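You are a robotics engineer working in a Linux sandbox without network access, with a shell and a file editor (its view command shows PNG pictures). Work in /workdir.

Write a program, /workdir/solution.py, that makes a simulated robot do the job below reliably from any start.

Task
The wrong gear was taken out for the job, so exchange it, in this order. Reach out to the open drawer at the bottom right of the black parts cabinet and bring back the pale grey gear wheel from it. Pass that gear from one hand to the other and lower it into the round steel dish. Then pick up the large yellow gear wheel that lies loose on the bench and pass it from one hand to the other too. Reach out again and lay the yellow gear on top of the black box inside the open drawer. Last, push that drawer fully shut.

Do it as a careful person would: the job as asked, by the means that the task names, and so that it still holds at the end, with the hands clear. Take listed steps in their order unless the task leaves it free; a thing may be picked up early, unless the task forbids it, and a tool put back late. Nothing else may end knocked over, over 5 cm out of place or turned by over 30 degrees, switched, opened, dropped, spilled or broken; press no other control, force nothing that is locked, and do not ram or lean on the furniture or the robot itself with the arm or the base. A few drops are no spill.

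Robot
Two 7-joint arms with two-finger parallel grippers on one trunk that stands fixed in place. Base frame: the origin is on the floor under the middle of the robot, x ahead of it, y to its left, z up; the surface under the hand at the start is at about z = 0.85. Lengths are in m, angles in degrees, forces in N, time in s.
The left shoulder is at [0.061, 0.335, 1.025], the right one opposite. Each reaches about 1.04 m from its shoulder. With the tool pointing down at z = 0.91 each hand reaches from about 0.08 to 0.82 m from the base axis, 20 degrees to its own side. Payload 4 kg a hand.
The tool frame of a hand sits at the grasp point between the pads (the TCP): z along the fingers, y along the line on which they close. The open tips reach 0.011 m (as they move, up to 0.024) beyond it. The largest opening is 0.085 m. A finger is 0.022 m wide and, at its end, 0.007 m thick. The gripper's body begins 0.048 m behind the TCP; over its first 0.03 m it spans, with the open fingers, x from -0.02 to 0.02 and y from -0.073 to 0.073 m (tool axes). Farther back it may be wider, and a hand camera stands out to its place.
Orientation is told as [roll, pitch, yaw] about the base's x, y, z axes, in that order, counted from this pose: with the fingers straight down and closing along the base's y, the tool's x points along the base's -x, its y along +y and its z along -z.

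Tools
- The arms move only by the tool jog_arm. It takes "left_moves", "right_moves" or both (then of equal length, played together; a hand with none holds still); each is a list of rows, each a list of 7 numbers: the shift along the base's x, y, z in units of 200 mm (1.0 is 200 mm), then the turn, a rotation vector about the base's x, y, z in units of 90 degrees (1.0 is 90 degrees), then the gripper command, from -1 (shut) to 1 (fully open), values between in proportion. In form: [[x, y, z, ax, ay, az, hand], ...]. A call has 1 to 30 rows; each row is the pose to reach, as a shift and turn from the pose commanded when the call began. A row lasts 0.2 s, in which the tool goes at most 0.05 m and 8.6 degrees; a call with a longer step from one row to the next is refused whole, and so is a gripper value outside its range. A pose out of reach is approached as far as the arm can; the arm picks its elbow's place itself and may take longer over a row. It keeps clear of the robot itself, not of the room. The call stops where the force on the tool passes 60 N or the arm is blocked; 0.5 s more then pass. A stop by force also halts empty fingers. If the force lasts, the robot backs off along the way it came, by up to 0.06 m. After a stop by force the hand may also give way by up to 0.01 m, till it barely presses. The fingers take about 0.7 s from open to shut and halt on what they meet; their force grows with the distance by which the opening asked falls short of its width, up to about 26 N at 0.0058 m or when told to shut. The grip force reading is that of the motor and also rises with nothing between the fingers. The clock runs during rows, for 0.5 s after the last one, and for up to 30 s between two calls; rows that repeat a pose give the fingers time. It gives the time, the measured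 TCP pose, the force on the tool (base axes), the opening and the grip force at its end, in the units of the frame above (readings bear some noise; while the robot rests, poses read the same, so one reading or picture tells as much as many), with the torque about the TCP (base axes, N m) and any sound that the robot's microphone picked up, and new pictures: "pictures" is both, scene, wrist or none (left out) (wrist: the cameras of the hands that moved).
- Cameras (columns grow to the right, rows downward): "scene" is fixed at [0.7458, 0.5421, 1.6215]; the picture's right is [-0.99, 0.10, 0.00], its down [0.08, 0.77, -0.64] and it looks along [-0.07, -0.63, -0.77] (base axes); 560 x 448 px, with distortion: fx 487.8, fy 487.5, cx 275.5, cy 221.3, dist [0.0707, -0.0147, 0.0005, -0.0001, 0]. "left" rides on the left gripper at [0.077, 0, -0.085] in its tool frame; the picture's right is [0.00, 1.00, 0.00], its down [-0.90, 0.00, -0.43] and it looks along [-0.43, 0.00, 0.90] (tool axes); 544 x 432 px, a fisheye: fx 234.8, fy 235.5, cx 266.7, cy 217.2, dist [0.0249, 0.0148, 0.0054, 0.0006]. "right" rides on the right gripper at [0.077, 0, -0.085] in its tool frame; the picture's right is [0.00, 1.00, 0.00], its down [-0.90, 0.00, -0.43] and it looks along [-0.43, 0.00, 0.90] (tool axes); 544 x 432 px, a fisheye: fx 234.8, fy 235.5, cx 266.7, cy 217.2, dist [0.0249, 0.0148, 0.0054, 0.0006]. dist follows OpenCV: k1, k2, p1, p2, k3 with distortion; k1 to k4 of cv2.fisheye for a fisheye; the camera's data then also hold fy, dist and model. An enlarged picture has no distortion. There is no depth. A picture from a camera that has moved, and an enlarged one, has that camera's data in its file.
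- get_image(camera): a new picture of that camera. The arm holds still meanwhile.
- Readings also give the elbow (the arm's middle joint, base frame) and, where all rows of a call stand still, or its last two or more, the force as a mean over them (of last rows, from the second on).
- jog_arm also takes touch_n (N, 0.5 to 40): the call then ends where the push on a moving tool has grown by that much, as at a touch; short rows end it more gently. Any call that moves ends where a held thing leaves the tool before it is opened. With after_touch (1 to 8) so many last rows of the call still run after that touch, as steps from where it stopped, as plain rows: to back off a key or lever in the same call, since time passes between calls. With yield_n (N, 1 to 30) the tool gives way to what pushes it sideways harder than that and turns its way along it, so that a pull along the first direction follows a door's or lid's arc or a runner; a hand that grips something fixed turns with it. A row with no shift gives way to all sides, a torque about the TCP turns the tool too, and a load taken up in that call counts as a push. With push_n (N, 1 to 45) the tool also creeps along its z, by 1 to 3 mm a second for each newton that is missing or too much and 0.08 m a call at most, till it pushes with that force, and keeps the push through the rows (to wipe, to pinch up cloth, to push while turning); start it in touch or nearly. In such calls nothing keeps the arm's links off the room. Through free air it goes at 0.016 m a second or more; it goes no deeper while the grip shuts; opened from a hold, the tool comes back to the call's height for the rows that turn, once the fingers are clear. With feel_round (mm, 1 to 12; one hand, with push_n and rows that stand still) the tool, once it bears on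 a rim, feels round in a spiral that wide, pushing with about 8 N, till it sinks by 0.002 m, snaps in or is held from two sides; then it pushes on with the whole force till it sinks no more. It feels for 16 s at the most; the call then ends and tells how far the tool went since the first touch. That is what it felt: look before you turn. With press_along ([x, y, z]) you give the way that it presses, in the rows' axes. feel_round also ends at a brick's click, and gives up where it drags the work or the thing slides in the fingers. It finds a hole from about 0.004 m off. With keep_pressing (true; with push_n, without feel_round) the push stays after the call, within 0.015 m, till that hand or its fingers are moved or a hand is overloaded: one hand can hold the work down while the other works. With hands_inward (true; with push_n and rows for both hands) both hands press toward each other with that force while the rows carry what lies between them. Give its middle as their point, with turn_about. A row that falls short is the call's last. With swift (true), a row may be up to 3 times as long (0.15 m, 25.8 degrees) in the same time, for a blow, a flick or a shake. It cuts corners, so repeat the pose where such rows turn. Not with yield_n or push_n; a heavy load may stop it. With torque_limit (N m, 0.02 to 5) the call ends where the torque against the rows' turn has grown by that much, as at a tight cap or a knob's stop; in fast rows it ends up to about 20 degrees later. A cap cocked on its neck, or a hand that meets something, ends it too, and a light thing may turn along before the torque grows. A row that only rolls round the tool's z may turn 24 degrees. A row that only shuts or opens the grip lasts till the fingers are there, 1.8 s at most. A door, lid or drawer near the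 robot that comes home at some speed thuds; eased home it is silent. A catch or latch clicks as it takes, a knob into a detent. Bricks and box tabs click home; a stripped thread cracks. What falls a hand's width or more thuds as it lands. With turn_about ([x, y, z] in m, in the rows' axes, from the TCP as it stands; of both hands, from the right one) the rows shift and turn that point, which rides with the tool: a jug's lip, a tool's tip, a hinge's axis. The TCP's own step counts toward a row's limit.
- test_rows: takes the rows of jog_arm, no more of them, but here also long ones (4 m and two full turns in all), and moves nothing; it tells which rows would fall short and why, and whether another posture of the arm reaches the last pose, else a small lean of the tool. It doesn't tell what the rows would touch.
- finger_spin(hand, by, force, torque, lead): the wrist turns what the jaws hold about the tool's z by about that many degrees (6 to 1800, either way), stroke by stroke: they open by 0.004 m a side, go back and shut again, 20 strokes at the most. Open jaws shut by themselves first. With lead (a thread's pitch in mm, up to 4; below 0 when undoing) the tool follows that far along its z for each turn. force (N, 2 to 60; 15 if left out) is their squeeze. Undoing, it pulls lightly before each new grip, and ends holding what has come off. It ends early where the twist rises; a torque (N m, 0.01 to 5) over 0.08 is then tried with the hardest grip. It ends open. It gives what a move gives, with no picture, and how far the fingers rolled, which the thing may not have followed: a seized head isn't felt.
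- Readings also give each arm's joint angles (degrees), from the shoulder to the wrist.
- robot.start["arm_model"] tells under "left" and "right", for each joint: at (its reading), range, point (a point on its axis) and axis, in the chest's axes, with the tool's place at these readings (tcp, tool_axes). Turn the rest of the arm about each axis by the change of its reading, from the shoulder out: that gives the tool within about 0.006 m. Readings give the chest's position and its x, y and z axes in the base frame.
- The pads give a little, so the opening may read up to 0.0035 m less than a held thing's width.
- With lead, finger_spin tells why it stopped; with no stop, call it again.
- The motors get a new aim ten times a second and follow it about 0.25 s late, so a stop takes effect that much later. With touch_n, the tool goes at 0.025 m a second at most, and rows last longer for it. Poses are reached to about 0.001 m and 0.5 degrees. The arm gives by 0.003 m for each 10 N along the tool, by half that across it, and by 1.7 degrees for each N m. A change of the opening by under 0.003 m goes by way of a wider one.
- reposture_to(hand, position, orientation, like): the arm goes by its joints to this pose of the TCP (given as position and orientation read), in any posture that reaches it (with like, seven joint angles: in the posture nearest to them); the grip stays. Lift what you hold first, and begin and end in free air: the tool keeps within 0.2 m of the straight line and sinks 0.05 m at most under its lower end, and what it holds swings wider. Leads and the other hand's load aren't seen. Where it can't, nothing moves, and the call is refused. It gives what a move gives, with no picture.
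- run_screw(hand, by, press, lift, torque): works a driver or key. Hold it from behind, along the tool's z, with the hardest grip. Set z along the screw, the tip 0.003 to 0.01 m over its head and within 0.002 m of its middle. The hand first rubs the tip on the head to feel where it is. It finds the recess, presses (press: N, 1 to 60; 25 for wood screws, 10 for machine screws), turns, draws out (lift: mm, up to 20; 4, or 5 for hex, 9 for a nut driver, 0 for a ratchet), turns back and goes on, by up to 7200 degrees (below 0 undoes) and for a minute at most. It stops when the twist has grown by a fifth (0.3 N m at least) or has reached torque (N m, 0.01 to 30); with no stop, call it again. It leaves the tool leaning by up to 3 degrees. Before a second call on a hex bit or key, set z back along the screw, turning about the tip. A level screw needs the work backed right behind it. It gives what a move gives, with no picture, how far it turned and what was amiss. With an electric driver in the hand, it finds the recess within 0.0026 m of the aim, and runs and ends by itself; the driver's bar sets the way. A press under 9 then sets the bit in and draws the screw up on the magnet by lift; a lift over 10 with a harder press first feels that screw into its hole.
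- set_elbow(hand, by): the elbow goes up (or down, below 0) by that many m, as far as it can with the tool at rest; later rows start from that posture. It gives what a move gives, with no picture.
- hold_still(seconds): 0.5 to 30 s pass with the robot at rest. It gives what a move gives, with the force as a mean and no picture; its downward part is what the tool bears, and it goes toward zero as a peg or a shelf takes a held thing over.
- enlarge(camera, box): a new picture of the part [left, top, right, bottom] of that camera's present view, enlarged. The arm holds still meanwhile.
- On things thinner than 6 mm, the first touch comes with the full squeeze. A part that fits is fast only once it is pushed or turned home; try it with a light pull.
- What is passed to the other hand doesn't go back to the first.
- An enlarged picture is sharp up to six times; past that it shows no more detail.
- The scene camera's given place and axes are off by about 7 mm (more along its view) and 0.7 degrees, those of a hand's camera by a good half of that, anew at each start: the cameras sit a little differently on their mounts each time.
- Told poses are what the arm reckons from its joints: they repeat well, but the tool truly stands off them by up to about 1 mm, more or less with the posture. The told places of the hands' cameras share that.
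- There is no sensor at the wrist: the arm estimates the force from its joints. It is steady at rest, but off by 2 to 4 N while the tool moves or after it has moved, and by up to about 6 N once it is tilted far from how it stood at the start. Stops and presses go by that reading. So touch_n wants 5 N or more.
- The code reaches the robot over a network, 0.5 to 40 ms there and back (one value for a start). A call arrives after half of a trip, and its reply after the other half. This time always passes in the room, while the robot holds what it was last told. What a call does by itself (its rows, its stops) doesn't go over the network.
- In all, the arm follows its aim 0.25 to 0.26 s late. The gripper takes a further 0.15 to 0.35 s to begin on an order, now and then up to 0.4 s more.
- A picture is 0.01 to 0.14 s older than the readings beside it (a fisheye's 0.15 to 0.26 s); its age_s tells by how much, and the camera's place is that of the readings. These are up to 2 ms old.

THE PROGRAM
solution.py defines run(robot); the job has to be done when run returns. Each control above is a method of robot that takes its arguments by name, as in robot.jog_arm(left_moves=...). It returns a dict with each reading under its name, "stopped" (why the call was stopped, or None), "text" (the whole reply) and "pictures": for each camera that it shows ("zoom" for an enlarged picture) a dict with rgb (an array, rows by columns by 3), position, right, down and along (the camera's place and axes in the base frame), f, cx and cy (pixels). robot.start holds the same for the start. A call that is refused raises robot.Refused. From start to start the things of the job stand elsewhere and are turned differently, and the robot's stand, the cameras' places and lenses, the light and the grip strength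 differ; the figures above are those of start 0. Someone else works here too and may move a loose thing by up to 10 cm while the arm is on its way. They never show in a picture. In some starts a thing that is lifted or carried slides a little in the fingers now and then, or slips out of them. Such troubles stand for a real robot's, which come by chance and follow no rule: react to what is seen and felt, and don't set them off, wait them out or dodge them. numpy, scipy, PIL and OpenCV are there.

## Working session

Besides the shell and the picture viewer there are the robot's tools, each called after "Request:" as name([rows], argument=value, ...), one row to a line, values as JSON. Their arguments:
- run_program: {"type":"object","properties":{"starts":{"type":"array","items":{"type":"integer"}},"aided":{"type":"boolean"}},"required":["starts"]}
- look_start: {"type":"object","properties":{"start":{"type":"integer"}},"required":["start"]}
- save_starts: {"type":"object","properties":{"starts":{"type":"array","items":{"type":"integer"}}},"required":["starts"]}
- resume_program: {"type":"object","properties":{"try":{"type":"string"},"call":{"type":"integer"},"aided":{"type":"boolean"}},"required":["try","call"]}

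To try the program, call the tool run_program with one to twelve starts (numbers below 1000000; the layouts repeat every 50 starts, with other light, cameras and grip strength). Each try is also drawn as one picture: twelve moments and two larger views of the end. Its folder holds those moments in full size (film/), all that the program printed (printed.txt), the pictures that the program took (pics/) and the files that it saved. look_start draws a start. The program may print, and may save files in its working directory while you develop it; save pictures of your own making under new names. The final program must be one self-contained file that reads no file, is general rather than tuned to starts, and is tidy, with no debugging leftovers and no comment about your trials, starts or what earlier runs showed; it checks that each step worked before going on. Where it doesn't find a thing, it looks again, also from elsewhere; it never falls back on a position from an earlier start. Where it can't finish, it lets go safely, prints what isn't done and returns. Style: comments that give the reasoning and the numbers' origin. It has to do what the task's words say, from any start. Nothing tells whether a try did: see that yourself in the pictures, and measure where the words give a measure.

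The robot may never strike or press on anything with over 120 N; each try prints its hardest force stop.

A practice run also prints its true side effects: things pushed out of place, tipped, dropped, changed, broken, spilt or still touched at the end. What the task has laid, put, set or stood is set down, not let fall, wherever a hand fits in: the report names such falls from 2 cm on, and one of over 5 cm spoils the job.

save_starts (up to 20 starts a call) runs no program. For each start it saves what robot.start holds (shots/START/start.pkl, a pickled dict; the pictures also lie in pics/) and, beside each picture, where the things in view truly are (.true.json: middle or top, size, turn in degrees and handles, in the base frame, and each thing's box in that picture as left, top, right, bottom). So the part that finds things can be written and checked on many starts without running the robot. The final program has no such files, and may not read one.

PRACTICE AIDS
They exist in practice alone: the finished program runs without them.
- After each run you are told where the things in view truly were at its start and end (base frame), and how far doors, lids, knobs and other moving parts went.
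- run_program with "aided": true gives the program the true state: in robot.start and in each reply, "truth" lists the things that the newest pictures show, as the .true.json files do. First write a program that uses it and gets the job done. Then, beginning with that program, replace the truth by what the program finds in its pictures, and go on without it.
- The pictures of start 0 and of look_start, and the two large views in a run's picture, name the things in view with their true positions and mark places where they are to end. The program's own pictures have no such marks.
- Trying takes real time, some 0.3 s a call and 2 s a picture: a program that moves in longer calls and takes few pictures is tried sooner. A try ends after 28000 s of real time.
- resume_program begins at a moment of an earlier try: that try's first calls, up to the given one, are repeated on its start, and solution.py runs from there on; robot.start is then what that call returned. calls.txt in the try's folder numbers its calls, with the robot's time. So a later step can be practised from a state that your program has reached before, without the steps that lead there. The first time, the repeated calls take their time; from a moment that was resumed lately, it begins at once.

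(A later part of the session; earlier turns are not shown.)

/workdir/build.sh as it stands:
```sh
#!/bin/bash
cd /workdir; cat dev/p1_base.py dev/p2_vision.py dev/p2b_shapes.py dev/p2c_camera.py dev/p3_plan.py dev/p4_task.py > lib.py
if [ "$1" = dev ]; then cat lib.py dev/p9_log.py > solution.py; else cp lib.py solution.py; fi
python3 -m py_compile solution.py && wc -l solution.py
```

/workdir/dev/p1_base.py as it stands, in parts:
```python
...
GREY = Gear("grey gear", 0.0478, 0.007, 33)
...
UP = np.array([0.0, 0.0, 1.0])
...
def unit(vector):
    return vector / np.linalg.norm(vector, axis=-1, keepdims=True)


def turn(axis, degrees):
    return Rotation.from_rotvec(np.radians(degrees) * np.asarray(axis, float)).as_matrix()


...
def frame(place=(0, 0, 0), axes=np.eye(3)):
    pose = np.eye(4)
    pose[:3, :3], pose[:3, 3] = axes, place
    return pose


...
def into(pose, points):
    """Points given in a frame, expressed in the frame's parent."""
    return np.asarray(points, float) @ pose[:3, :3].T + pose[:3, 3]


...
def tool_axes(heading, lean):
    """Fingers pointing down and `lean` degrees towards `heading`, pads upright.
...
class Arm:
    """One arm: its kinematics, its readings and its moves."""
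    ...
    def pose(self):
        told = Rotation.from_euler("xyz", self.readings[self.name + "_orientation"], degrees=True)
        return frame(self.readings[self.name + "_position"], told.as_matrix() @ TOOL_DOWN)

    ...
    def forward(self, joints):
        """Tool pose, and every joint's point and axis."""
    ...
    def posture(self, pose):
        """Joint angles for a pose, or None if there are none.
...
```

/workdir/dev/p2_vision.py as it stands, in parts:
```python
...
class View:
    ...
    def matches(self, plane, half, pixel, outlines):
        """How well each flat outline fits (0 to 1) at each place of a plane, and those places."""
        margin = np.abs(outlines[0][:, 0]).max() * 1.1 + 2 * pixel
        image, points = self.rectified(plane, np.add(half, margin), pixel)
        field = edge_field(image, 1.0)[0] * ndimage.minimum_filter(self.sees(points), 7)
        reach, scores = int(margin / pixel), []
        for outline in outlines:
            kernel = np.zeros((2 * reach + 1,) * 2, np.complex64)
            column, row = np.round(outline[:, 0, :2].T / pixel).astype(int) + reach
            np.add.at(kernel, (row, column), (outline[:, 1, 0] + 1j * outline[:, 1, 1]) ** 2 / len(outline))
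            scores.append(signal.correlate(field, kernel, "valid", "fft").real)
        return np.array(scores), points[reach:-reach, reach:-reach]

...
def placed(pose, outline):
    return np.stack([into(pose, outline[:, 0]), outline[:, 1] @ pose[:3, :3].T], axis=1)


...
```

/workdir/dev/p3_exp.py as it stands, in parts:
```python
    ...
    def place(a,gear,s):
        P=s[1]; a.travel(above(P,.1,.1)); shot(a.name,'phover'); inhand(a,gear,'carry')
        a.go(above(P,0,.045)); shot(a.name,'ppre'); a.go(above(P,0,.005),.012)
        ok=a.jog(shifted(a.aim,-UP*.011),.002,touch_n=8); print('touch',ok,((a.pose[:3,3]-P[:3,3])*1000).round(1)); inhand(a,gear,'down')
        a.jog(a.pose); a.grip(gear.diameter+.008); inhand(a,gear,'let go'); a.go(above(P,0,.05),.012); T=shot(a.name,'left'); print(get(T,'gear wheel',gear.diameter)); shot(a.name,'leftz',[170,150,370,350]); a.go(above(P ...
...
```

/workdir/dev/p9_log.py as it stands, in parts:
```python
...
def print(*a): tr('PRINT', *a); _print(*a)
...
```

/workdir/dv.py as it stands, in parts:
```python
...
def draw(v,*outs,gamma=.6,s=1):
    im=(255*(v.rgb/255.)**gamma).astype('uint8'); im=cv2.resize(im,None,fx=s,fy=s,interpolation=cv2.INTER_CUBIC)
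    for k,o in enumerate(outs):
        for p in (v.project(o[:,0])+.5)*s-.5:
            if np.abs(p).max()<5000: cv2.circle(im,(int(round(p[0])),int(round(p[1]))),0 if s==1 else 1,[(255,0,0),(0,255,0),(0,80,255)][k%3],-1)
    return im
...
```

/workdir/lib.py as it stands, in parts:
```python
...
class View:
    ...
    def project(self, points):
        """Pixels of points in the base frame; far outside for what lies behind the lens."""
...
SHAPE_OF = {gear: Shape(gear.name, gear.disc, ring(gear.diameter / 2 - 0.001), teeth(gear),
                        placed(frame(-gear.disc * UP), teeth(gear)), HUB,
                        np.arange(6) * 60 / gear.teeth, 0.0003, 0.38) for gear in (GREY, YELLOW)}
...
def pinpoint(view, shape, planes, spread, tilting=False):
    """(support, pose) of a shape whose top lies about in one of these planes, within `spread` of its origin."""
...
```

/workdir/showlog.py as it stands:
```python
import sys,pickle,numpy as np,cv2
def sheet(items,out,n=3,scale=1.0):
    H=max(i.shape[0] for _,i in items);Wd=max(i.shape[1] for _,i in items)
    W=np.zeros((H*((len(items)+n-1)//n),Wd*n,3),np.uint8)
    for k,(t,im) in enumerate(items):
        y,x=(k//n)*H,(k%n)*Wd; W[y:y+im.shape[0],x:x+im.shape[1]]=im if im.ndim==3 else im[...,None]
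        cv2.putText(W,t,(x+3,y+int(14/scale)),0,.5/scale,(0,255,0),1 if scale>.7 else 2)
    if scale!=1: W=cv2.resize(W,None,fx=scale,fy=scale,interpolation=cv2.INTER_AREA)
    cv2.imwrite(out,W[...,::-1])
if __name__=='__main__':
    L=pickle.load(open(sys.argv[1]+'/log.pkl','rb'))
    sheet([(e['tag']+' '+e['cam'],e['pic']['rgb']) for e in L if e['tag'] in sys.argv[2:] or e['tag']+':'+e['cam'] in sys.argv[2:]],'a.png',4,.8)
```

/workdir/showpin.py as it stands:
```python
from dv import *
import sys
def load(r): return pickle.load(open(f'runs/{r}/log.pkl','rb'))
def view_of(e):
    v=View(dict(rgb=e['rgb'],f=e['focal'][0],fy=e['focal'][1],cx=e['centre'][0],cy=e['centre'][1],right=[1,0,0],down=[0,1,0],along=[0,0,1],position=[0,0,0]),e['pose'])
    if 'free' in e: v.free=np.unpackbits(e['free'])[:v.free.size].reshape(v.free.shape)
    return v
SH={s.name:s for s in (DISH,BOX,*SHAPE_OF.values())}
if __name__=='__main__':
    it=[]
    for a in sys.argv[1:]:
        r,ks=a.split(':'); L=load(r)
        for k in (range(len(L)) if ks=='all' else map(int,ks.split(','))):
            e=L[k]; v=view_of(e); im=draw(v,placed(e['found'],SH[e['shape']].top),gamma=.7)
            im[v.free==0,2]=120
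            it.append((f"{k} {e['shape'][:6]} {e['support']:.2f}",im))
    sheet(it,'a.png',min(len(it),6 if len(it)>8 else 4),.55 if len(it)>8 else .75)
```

View /workdir/a.png

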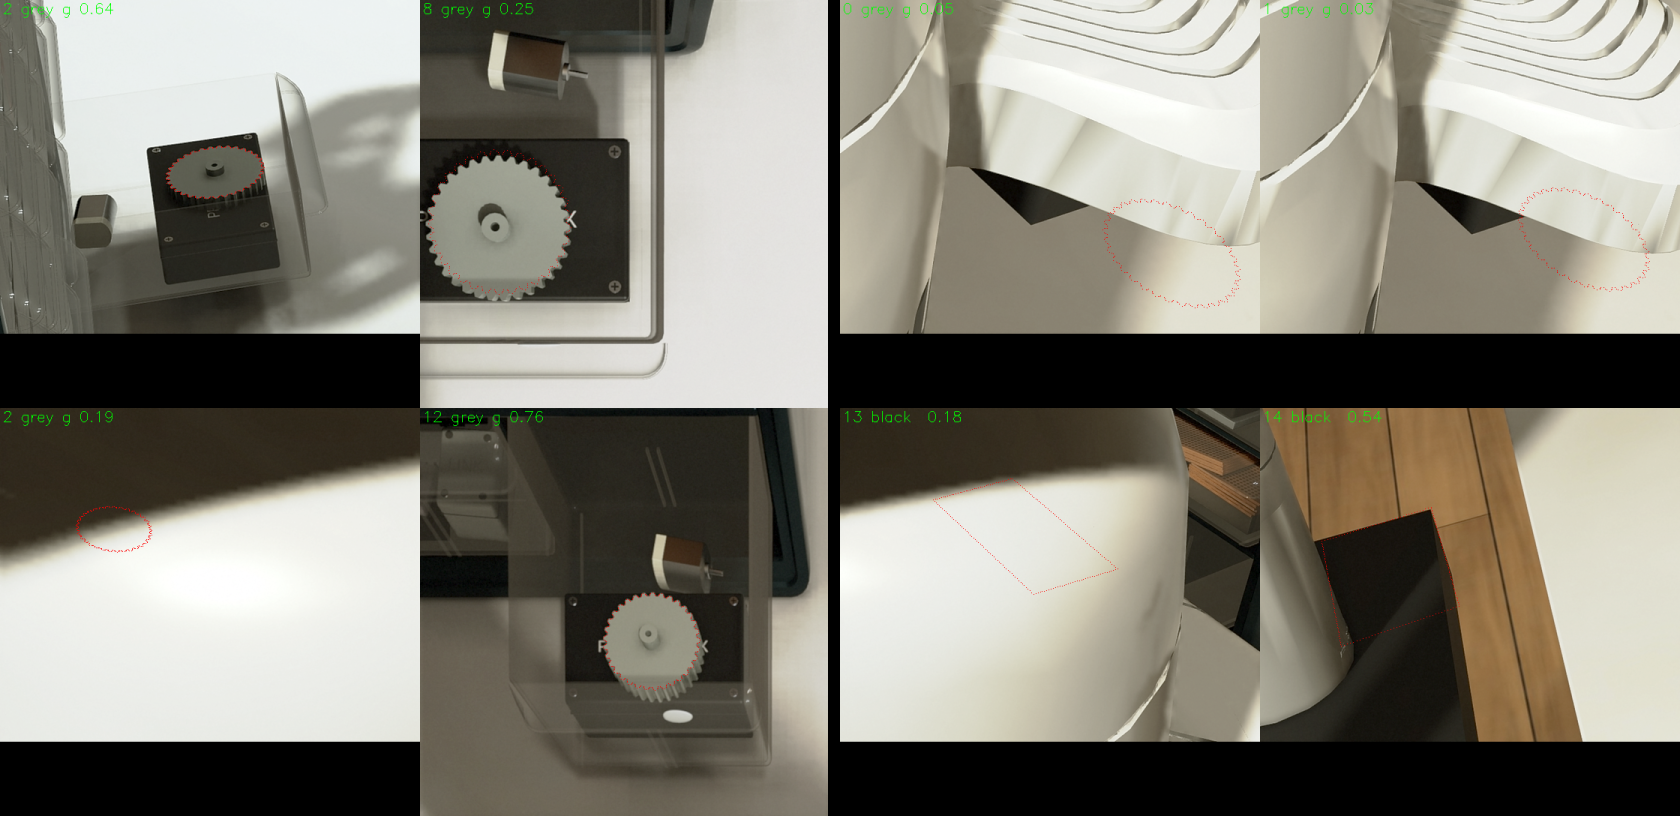

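View /workdir/runs/018_start60/film.png

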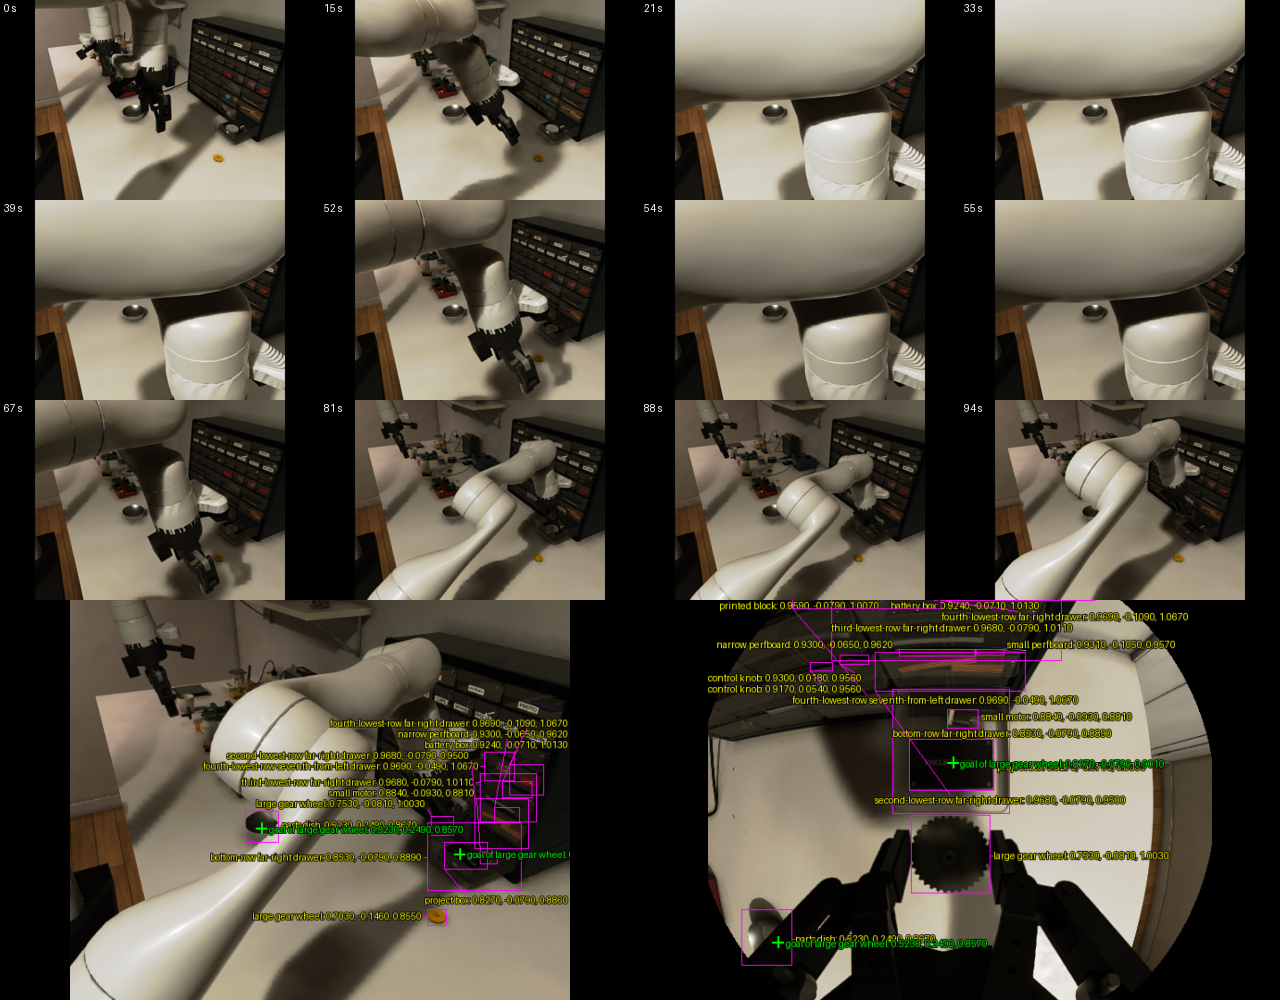

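View /workdir/runs/018_start68/film.png

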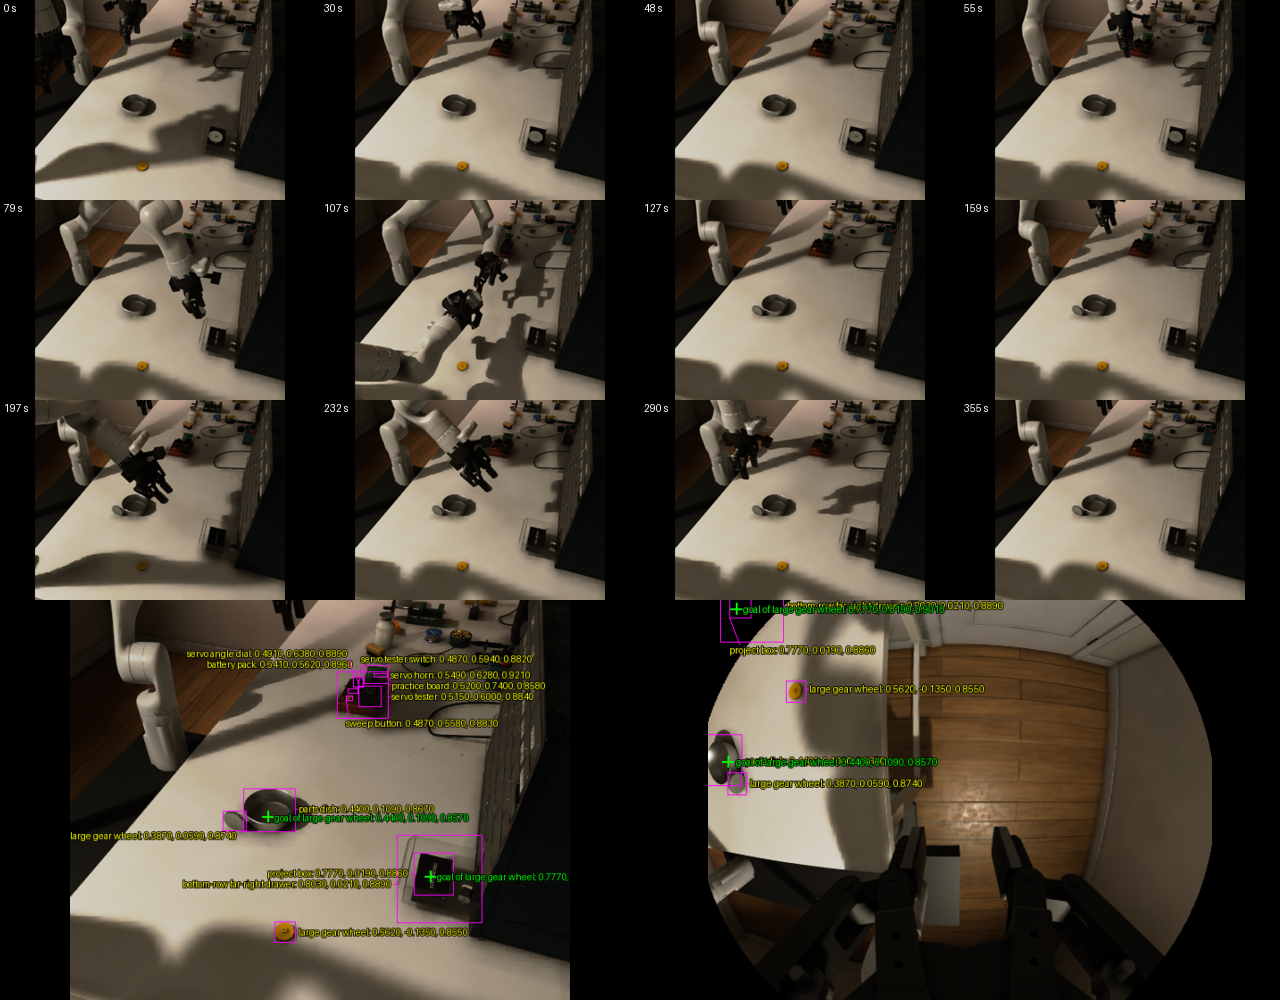

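```bash
cd /workdir && python3 - <<'EOF'
import json,glob,numpy as np,re
rows=[]
for f in glob.glob('shots/*/pics/000_scene.json')+glob.glob('runs/018*/pics/000_scene.json'):
    j=json.load(open(f)); rows.append((f.split('/')[1],np.round(j['position'],2).tolist()))
rows.sort(key=lambda r:r[1][1])
print('; '.join(f'{a[-7:]} {b}' for a,b in rows))
print(j.keys())
EOF
ls runs/018_start68/pics | grep -v zoom | grep png | tr '\n' ' '; grep -m1 -A3 "find grey" <(sed -n '/slipped/,$p' runs/018_start68/trace.txt)
```

```text
6 [0.75, -0.81, 1.45]; 28 [0.76, -0.79, 1.71]; 10 [0.69, -0.75, 1.88]; 8 [0.76, -0.7, 1.52]; 29 [0.82, -0.68, 1.48]; 23 [0.25, -0.66, 1.55]; 17 [0.71, -0.66, 1.57]; 9 [0.77, -0.66, 1.61]; 13 [0.64, -0.62, 1.83]; start66 [0.78, -0.61, 1.58]; start61 [0.66, -0.6, 1.67]; 22 [0.61, -0.59, 1.52]; 11 [0.67, -0.56, 1.7]; start60 [0.25, -0.55, 1.45]; start68 [0.75, -0.53, 1.56]; start65 [0.65, -0.51, 1.55]; 19 [0.71, 0.42, 1.63]; 26 [0.76, 0.49, 1.63]; 12 [0.87, 0.51, 1.67]; 16 [0.75, 0.51, 1.58]; 0 [0.75, 0.54, 1.62]; start59 [0.75, 0.55, 1.44]; start62 [0.74, 0.55, 1.68]; 21 [0.78, 0.56, 1.62]; 24 [0.66, 0.58, 1.75]; 20 [0.65, 0.58, 1.68]; 3 [0.75, 0.61, 1.48]; start57 [0.63, 0.61, 1.64]; 18 [0.78, 0.63, 1.47]; 4 [0.71, 0.63, 1.71]; start69 [0.69, 0.63, 1.42]; start64 [0.52, 0.63, 1.67]; 2 [0.74, 0.64, 1.44]; start53 [0.61, 0.69, 1.43]; 27 [0.7, 0.72, 1.48]; 7 [0.7, 0.72, 1.48]; 5 [0.79, 0.74, 1.46]; 25 [0.79, 0.74, 1.45]; 1 [0.62, 0.86, 1.52]; 15 [0.67, 0.9, 1.51]; 14 [0.67, 0.91, 1.88]; start56 [0.78, 0.96, 1.67]
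dict_keys(['position', 'right', 'down', 'along', 'f', 'cx', 'cy', 'fy', 'dist', 'model', 'age_s'])
000_left.png 000_right.png 000_scene.png 025_scene.png 028_scene.png 030_scene.png 087_scene.png 104_right.png 137_left.png 170_right.png 203_left.png 235_right.png 267_left.png 299_right.png 330_left.png  126.8 #67 find grey gear
 126.8 #67 search grey gear
 126.8 #69   pin9 grey gear 0.06 hub 0.84 z 0.8453 ([0.387, 0.059, 0.874], 90)
 126.8 #69  inspect scene None err None
```

```bash
cd /workdir && cat > t8.py <<'EOF'
from dv import *
class Rb: pass
st=pickle.load(open('shots/0/start.pkl','rb')); rb=Rb(); rb.start=st
arms=[Arm(rb,n,dict(st)) for n in ('right','left')]
cams=np.array([[.25,-.55,1.45],[.25,-.66,1.55],[.2,-.5,1.7],[.35,-.6,1.5],[.45,-.6,1.5],[.61,-.59,1.52],[.75,-.81,1.45]])
work=np.array([(x,y,.86) for x in np.arange(.35,.96,.04) for y in np.arange(-.4,.45,.04)])
def occl(a,pose,cam):
    j=a.posture(pose)
    if j is None: return None
    T,p,_=a.forward(j); pts=np.vstack([np.linspace(u,v,12) for u,v in zip([p[1],p[3],p[5]],[p[3],p[5],T[:3,3]])]+[into(T,[[.07,0,-.1]])])
    d=unit(work-cam); r=pts-cam; t=np.clip(d@r.T,0,None); dist=np.sqrt(np.maximum((r**2).sum(1)-t**2,0))
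    return (dist.min(1)<.06).mean()
a=arms[0]
for x,y,z,h,l in [(.38,.45,1.13,0,10),(.3,.5,1.05,0,10),(.25,.55,1.05,0,10),(.2,.55,1.05,0,10),(.2,.6,1.05,0,10),(.25,.55,1.0,0,25),(.3,.55,1.05,0,35),(.3,.6,1.05,-30,35),(.35,.6,1.05,-30,45),(.25,.6,1.05,-30,20),(.15,.6,1.05,-30,10),(.3,.5,1.0,0,30)]:
    P=frame([x,-y,z],tool_axes(h,l)); j=a.posture(P)
    print(x,y,z,h,l,None if j is None else (j.round().tolist(),[round(occl(a,P,c),2) for c in cams], a.forward(j)[1][3].round(2)))
EOF
python3 t8.py; python3 - <<'EOF'
from PIL import Image
ims=[Image.open(f) for f in ['/workdir/shots/6/pics/000_scene.png','/workdir/shots/14/pics/000_scene.png','/workdir/runs/018_start56/pics/000_scene.png','/workdir/shots/23/pics/000_scene.png','/workdir/shots/12/pics/000_scene.png','/workdir/shots/1/pics/000_scene.png']]
W=Image.new('RGB',(560*3,448*2))
for k,i in enumerate(ims): W.paste(i.point(lambda v:255*(v/255)**.6),(560*(k%3),448*(k//3)))
W.save('/workdir/a.png')
EOF
```

```text
0.38 0.45 1.13 0 10 ([-105.0, 20.0, -105.0, 93.0, 19.0, 82.0, -0.0], [np.float64(0.94), np.float64(0.74), np.float64(0.24), np.float64(0.47), np.float64(0.12), np.float64(0.0), np.float64(0.0)], array([ 0.01, -0.46,  1.42]))
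0.3 0.5 1.05 0 10 ([-133.0, 22.0, -113.0, 112.0, 18.0, 68.0, 15.0], [np.float64(0.48), np.float64(0.15), np.float64(0.01), np.float64(0.03), np.float64(0.01), np.float64(0.0), np.float64(0.0)], array([-0.05, -0.43,  1.42]))
0.25 0.55 1.05 0 10 ([-147.0, 21.0, -111.0, 111.0, 15.0, 69.0, 32.0], [np.float64(0.0), np.float64(0.01), np.float64(0.0), np.float64(0.0), np.float64(0.0), np.float64(0.0), np.float64(0.0)], array([-0.07, -0.4 ,  1.42]))
0.2 0.55 1.05 0 10 ([-166.0, 22.0, -119.0, 114.0, 13.0, 71.0, 43.0], [np.float64(0.0), np.float64(0.0), np.float64(0.0), np.float64(0.0), np.float64(0.0), np.float64(0.0), np.float64(0.0)], array([-0.09, -0.35,  1.42]))
0.2 0.6 1.05 0 10 ([-152.0, 21.0, -102.0, 108.0, 14.0, 71.0, 47.0], [np.float64(0.0), np.float64(0.0), np.float64(0.0), np.float64(0.0), np.float64(0.0), np.float64(0.0), np.float64(0.0)], array([-0.07, -0.39,  1.42]))
0.25 0.55 1.0 0 25 ([-163.0, 22.0, -108.0, 125.0, 1.0, 48.0, 56.0], [np.float64(0.0), np.float64(0.0), np.float64(0.0), np.float64(0.0), np.float64(0.0), np.float64(0.0), np.float64(0.0)], array([-0.09, -0.36,  1.42]))
0.3 0.55 1.05 0 35 ([-167.0, 22.0, -113.0, 122.0, -11.0, 47.0, 62.0], [np.float64(0.0), np.float64(0.01), np.float64(0.0), np.float64(0.0), np.float64(0.0), np.float64(0.0), np.float64(0.0)], array([-0.09, -0.35,  1.42]))
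0.3 0.6 1.05 -30 35 ([-167.0, 24.0, -123.0, 125.0, 17.0, 34.0, 6.0], [np.float64(0.0), np.float64(0.0), np.float64(0.0), np.float64(0.0), np.float64(0.0), np.float64(0.0), np.float64(0.0)], array([-0.1 , -0.35,  1.41]))
0.35 0.6 1.05 -30 45 ([-157.0, 24.0, -119.0, 132.0, 36.0, 18.0, -16.0], [np.float64(0.0), np.float64(0.0), np.float64(0.0), np.float64(0.0), np.float64(0.0), np.float64(0.0), np.float64(0.0)], array([-0.1 , -0.38,  1.41]))
0.25 0.6 1.05 -30 20 ([-160.0, 22.0, -116.0, 115.0, 17.0, 56.0, 8.0], [np.float64(0.0), np.float64(0.0), np.float64(0.0), np.float64(0.0), np.float64(0.0), np.float64(0.0), np.float64(0.0)], array([-0.09, -0.37,  1.42]))
0.15 0.6 1.05 -30 10 ([-173.0, 21.0, -115.0, 112.0, 16.0, 69.0, 24.0], [np.float64(0.0), np.float64(0.0), np.float64(0.0), np.float64(0.0), np.float64(0.0), np.float64(0.0), np.float64(0.0)], array([-0.09, -0.33,  1.42]))
0.3 0.5 1.0 0 30 ([-162.0, 24.0, -119.0, 132.0, -1.0, 38.0, 46.0], [np.float64(0.01), np.float64(0.02), np.float64(0.0), np.float64(0.01), np.float64(0.0), np.float64(0.0), np.float64(0.0)], array([-0.1 , -0.37,  1.41]))
```

View /workdir/a.png

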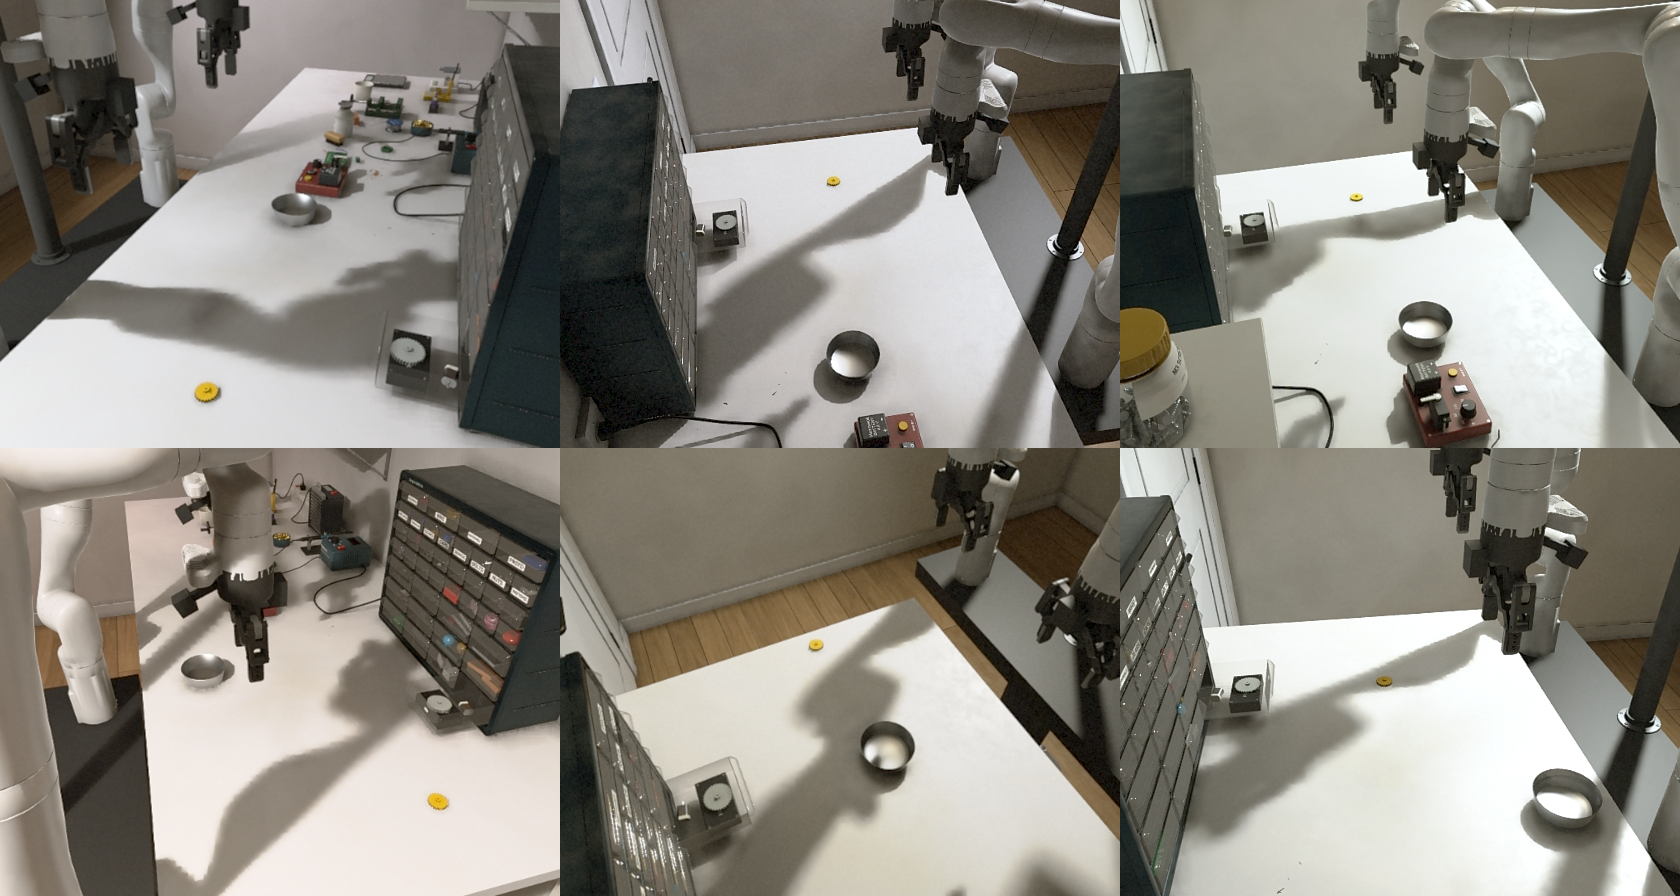

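```bash
cd /workdir && cat > t9.py <<'EOF'
from showpin import *
L=load('018_start68'); c=np.array([.387,.059,.874]); it=[]
for k,e in enumerate(L):
    if k<9: continue
    v=view_of(e); p=v.project(c)
    if (p>60).all() and (p<v.size-60).all(): it.append((f"{k} {e['pose'][:3,3].round(2)}",draw(v,gamma=.7)))
print(len(L),[i[0] for i in it]); print(L[9]['truth'])
sheet(it[:8],'a.png',4,.75)
EOF
python3 t9.py
```

```text
117 ['14 [ 0.75 -0.53  1.56]', '16 [ 0.75 -0.53  1.56]', '18 [ 0.75 -0.53  1.56]', '19 [ 0.75 -0.53  1.56]', '25 [ 0.53 -0.2   1.21]', '32 [ 0.53 -0.2   1.21]', '94 [ 0.6  -0.3   1.21]', '99 [ 0.6  -0.3   1.21]', '103 [ 0.6  -0.3   1.21]', '116 [0.59 0.3  1.22]']
{'name': 'large gear wheel', 'centre': [0.387, 0.059, 0.874], 'size': [0.048, 0.048, 0.011], 'yaw': -4.0, 'tilt': 90, 'foot_top_z': [0.847, 0.901]}
```

View /workdir/a.png

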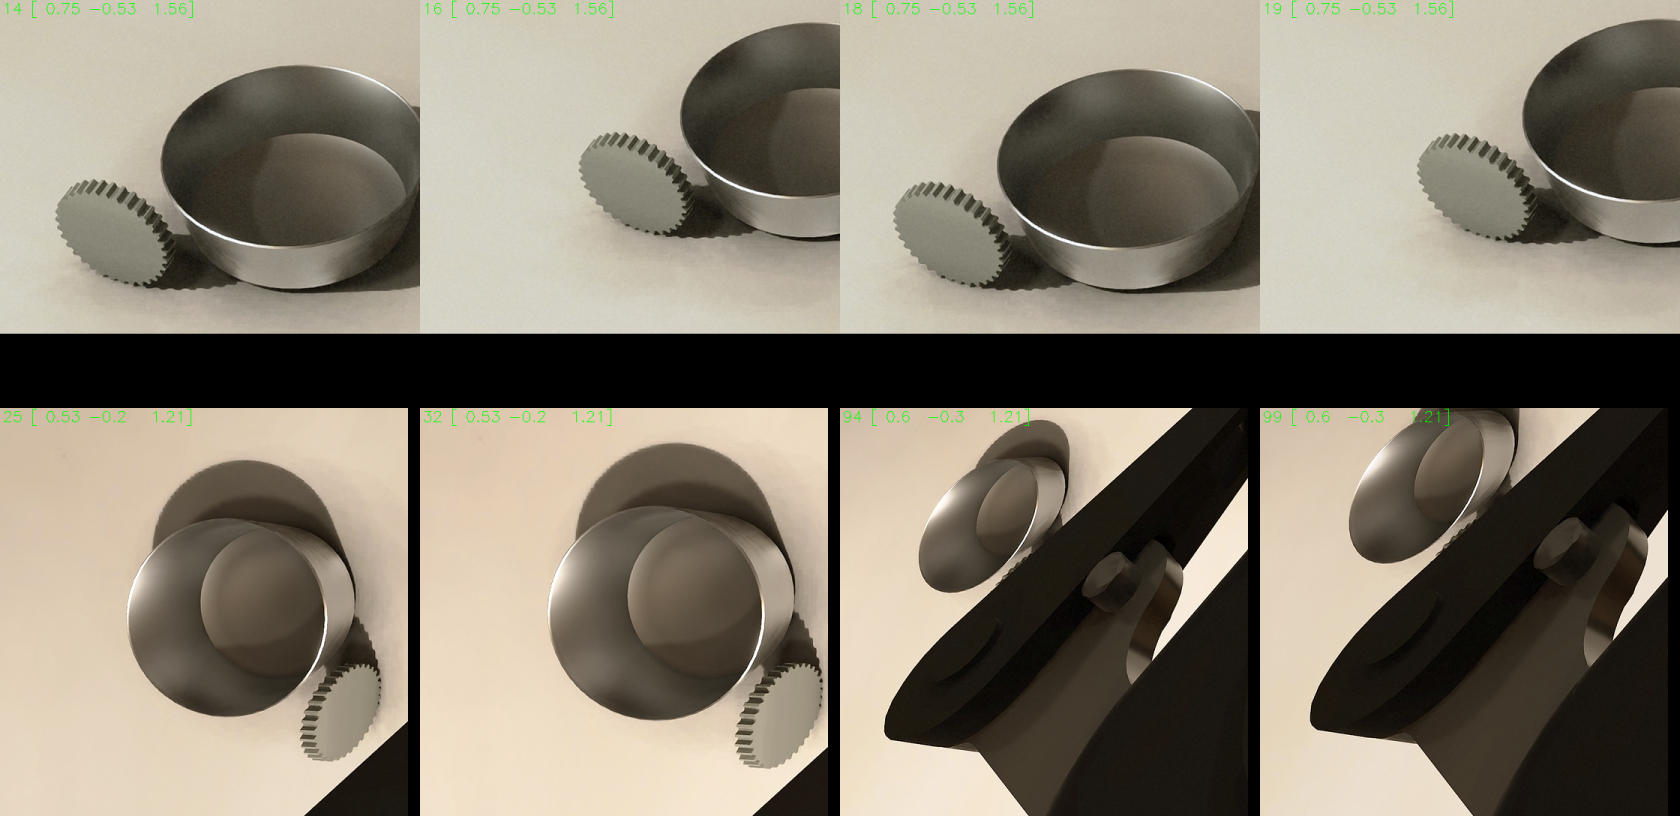

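```bash
cd /workdir && cat > t10.py <<'EOF'
from showpin import *
def slopes(view, shape, near, spread):
    """The 30 planes, of all tilts, in which a circle of a gear's size shows best near a place."""
    facing = frame(near, Rotation.align_vectors([view.pose[:3, 3] - near], [UP])[0].as_matrix())
    tilts = [turn(UP, heading) @ turn([0, 1, 0], tilt) for tilt in range(10, 91, 5)
             for heading in np.arange(0, 360, 5 / np.sin(np.radians(tilt)))]
    tilts = [axes for axes in tilts if axes[:, 2] @ facing[:3, 2] > 0.3]
    ellipses = [placed(frame(axes=facing[:3, :3].T @ axes), shape.rough) * (1, 1, 0) for axes in tilts]
    scores, points = view.matches(facing, spread, 0.0008, [np.stack([e[:, 0], unit(e[:, 1])], axis=1) for e in ellipses])
    scores = scores.reshape(len(tilts), -1)
    best=np.argsort(-scores.max(axis=1))[:N]
    if V: print([(round(scores[k].max(),2), round(np.degrees(np.arccos(min(1,tilts[k][:,2]@NT))))) for k in best])
    return [frame(points.reshape(-1, 3)[scores[k].argmax()], tilts[k]) for k in best]
L=load('018_start68'); c=np.array([.387,.059,.874]); it=[]; N=30; V=1; NT=unit(np.array([-.1,-1,0]))
for k in (14,16,25,32,15,17):
    v=view_of(L[k]); t=time.time(); near=c+(.01,-.015,0) if k in (14,16,25,32) else L[k]['planes'][0][:3,3]
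    pl=slopes(v,SHAPE_OF[GREY],near,.04); t1=time.time()
    s,p=pinpoint(v,SHAPE_OF[GREY],pl,.005,True)
    print(k,round(s,2),p[:3,3],p[:3,2],round(t1-t,1),round(time.time()-t1,1))
    it.append((f'{k} {s:.2f}',draw(v,placed(p,SHAPE_OF[GREY].top),placed(pl[0],SHAPE_OF[GREY].rough),gamma=.7)))
sheet(it,'a.png',4,.75)
EOF
sed -i 's/margin = np.abs(outlines\[0\]\[:, 0\]).max() \* 1.1 + 2 \* pixel/margin = max(np.abs(outline[:, 0]).max() for outline in outlines) + 2 * pixel/' dev/p2_vision.py; ./build.sh dev; python3 t10.py 2>&1 | sed 's/np.float..//g' | cut -c1-420
```

```text
1179 solution.py
[((0.85), 11), ((0.84), 98), ((0.82), 1), ((0.82), 16), ((0.82), 98), ((0.82), 15), ((0.81), 103), ((0.8), 112), ((0.8), 99), ((0.8), 14), ((0.78), 113), ((0.78), 10), ((0.77), 6), ((0.77), 94), ((0.76), 20), ((0.76), 93), ((0.76), 103), ((0.76), 103), ((0.76), 18), ((0.75), 92), ((0.75), 8), ((0.75), 108), ((0.74), 16), ((0.74), 99), ((0.74), 92), ((0.73), 93), ((0.73), 111), ((0.73), 107), ((0.72), 20), ((0.72), 21
14 0.67 [0.392 0.056 0.878] [-0.079 -0.997 -0.002] 0.5 1.0
[((0.86), 11), ((0.84), 98), ((0.84), 1), ((0.83), 15), ((0.83), 16), ((0.82), 98), ((0.82), 99), ((0.81), 103), ((0.81), 14), ((0.81), 112), ((0.8), 113), ((0.79), 20), ((0.79), 6), ((0.79), 94), ((0.78), 10), ((0.78), 8), ((0.78), 93), ((0.77), 103), ((0.77), 103), ((0.77), 108), ((0.77), 92), ((0.76), 18), ((0.76), 99), ((0.76), 16), ((0.76), 116), ((0.76), 92), ((0.75), 5), ((0.75), 111), ((0.75), 6), ((0.75), 20
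16 0.65 [0.392 0.056 0.878] [-0.078 -0.997 -0.002] 0.4 1.1
[((0.8), 15), ((0.77), 103), ((0.76), 10), ((0.76), 11), ((0.75), 107), ((0.75), 103), ((0.75), 16), ((0.74), 108), ((0.72), 103), ((0.72), 108), ((0.71), 20), ((0.71), 16), ((0.71), 117), ((0.71), 4), ((0.68), 121), ((0.67), 98), ((0.67), 116), ((0.66), 11), ((0.66), 1), ((0.66), 20), ((0.66), 99), ((0.66), 119), ((0.66), 22), ((0.65), 98), ((0.65), 8), ((0.64), 5), ((0.64), 102), ((0.64), 6), ((0.63), 18), ((0.62),
25 0.57 [0.387 0.053 0.877] [-0.076 -0.997 -0.001] 0.4 1.1
[((0.75), 107), ((0.74), 11), ((0.73), 108), ((0.73), 10), ((0.7), 15), ((0.69), 119), ((0.67), 121), ((0.67), 103), ((0.66), 103), ((0.65), 1), ((0.65), 8), ((0.65), 5), ((0.64), 116), ((0.63), 108), ((0.62), 103), ((0.62), 111), ((0.62), 16), ((0.61), 11), ((0.61), 112), ((0.6), 117), ((0.6), 16), ((0.6), 14), ((0.59), 4), ((0.59), 113), ((0.59), 124), ((0.58), 106), ((0.58), 20), ((0.57), 130), ((0.57), 6), ((0.56
32 0.59 [0.387 0.053 0.877] [-0.079 -0.997 -0.   ] 0.4 1.1
[((0.45), 80), ((0.45), 84), ((0.44), 84), ((0.44), 76), ((0.44), 81), ((0.44), 77), ((0.44), 88), ((0.44), 81), ((0.44), 79), ((0.44), 99), ((0.43), 80), ((0.43), 71), ((0.43), 84), ((0.43), 72), ((0.43), 89), ((0.43), 75), ((0.43), 82), ((0.43), 91), ((0.43), 100), ((0.43), 76), ((0.43), 70), ((0.42), 79), ((0.42), 68), ((0.42), 88), ((0.42), 71), ((0.42), 72), ((0.42), 66), ((0.42), 85), ((0.42), 73), ((0.42), 96)
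15 0.28 [0.881 0.766 0.908] [-0.996  0.084 -0.043] 0.4 1.3
[((0.6), 82), ((0.59), 85), ((0.58), 85), ((0.58), 84), ((0.58), 85), ((0.57), 90), ((0.57), 90), ((0.56), 81), ((0.56), 79), ((0.56), 80), ((0.56), 77), ((0.55), 90), ((0.54), 75), ((0.53), 89), ((0.52), 95), ((0.52), 82), ((0.52), 76), ((0.51), 95), ((0.51), 77), ((0.51), 75), ((0.51), 73), ((0.49), 99), ((0.48), 71), ((0.46), 73), ((0.46), 71), ((0.45), 72), ((0.45), 80), ((0.45), 69), ((0.45), 75), ((0.44), 100)]
17 0.29 [0.176 0.381 0.833] [-0.85  -0.122  0.512] 0.4 1.5
```

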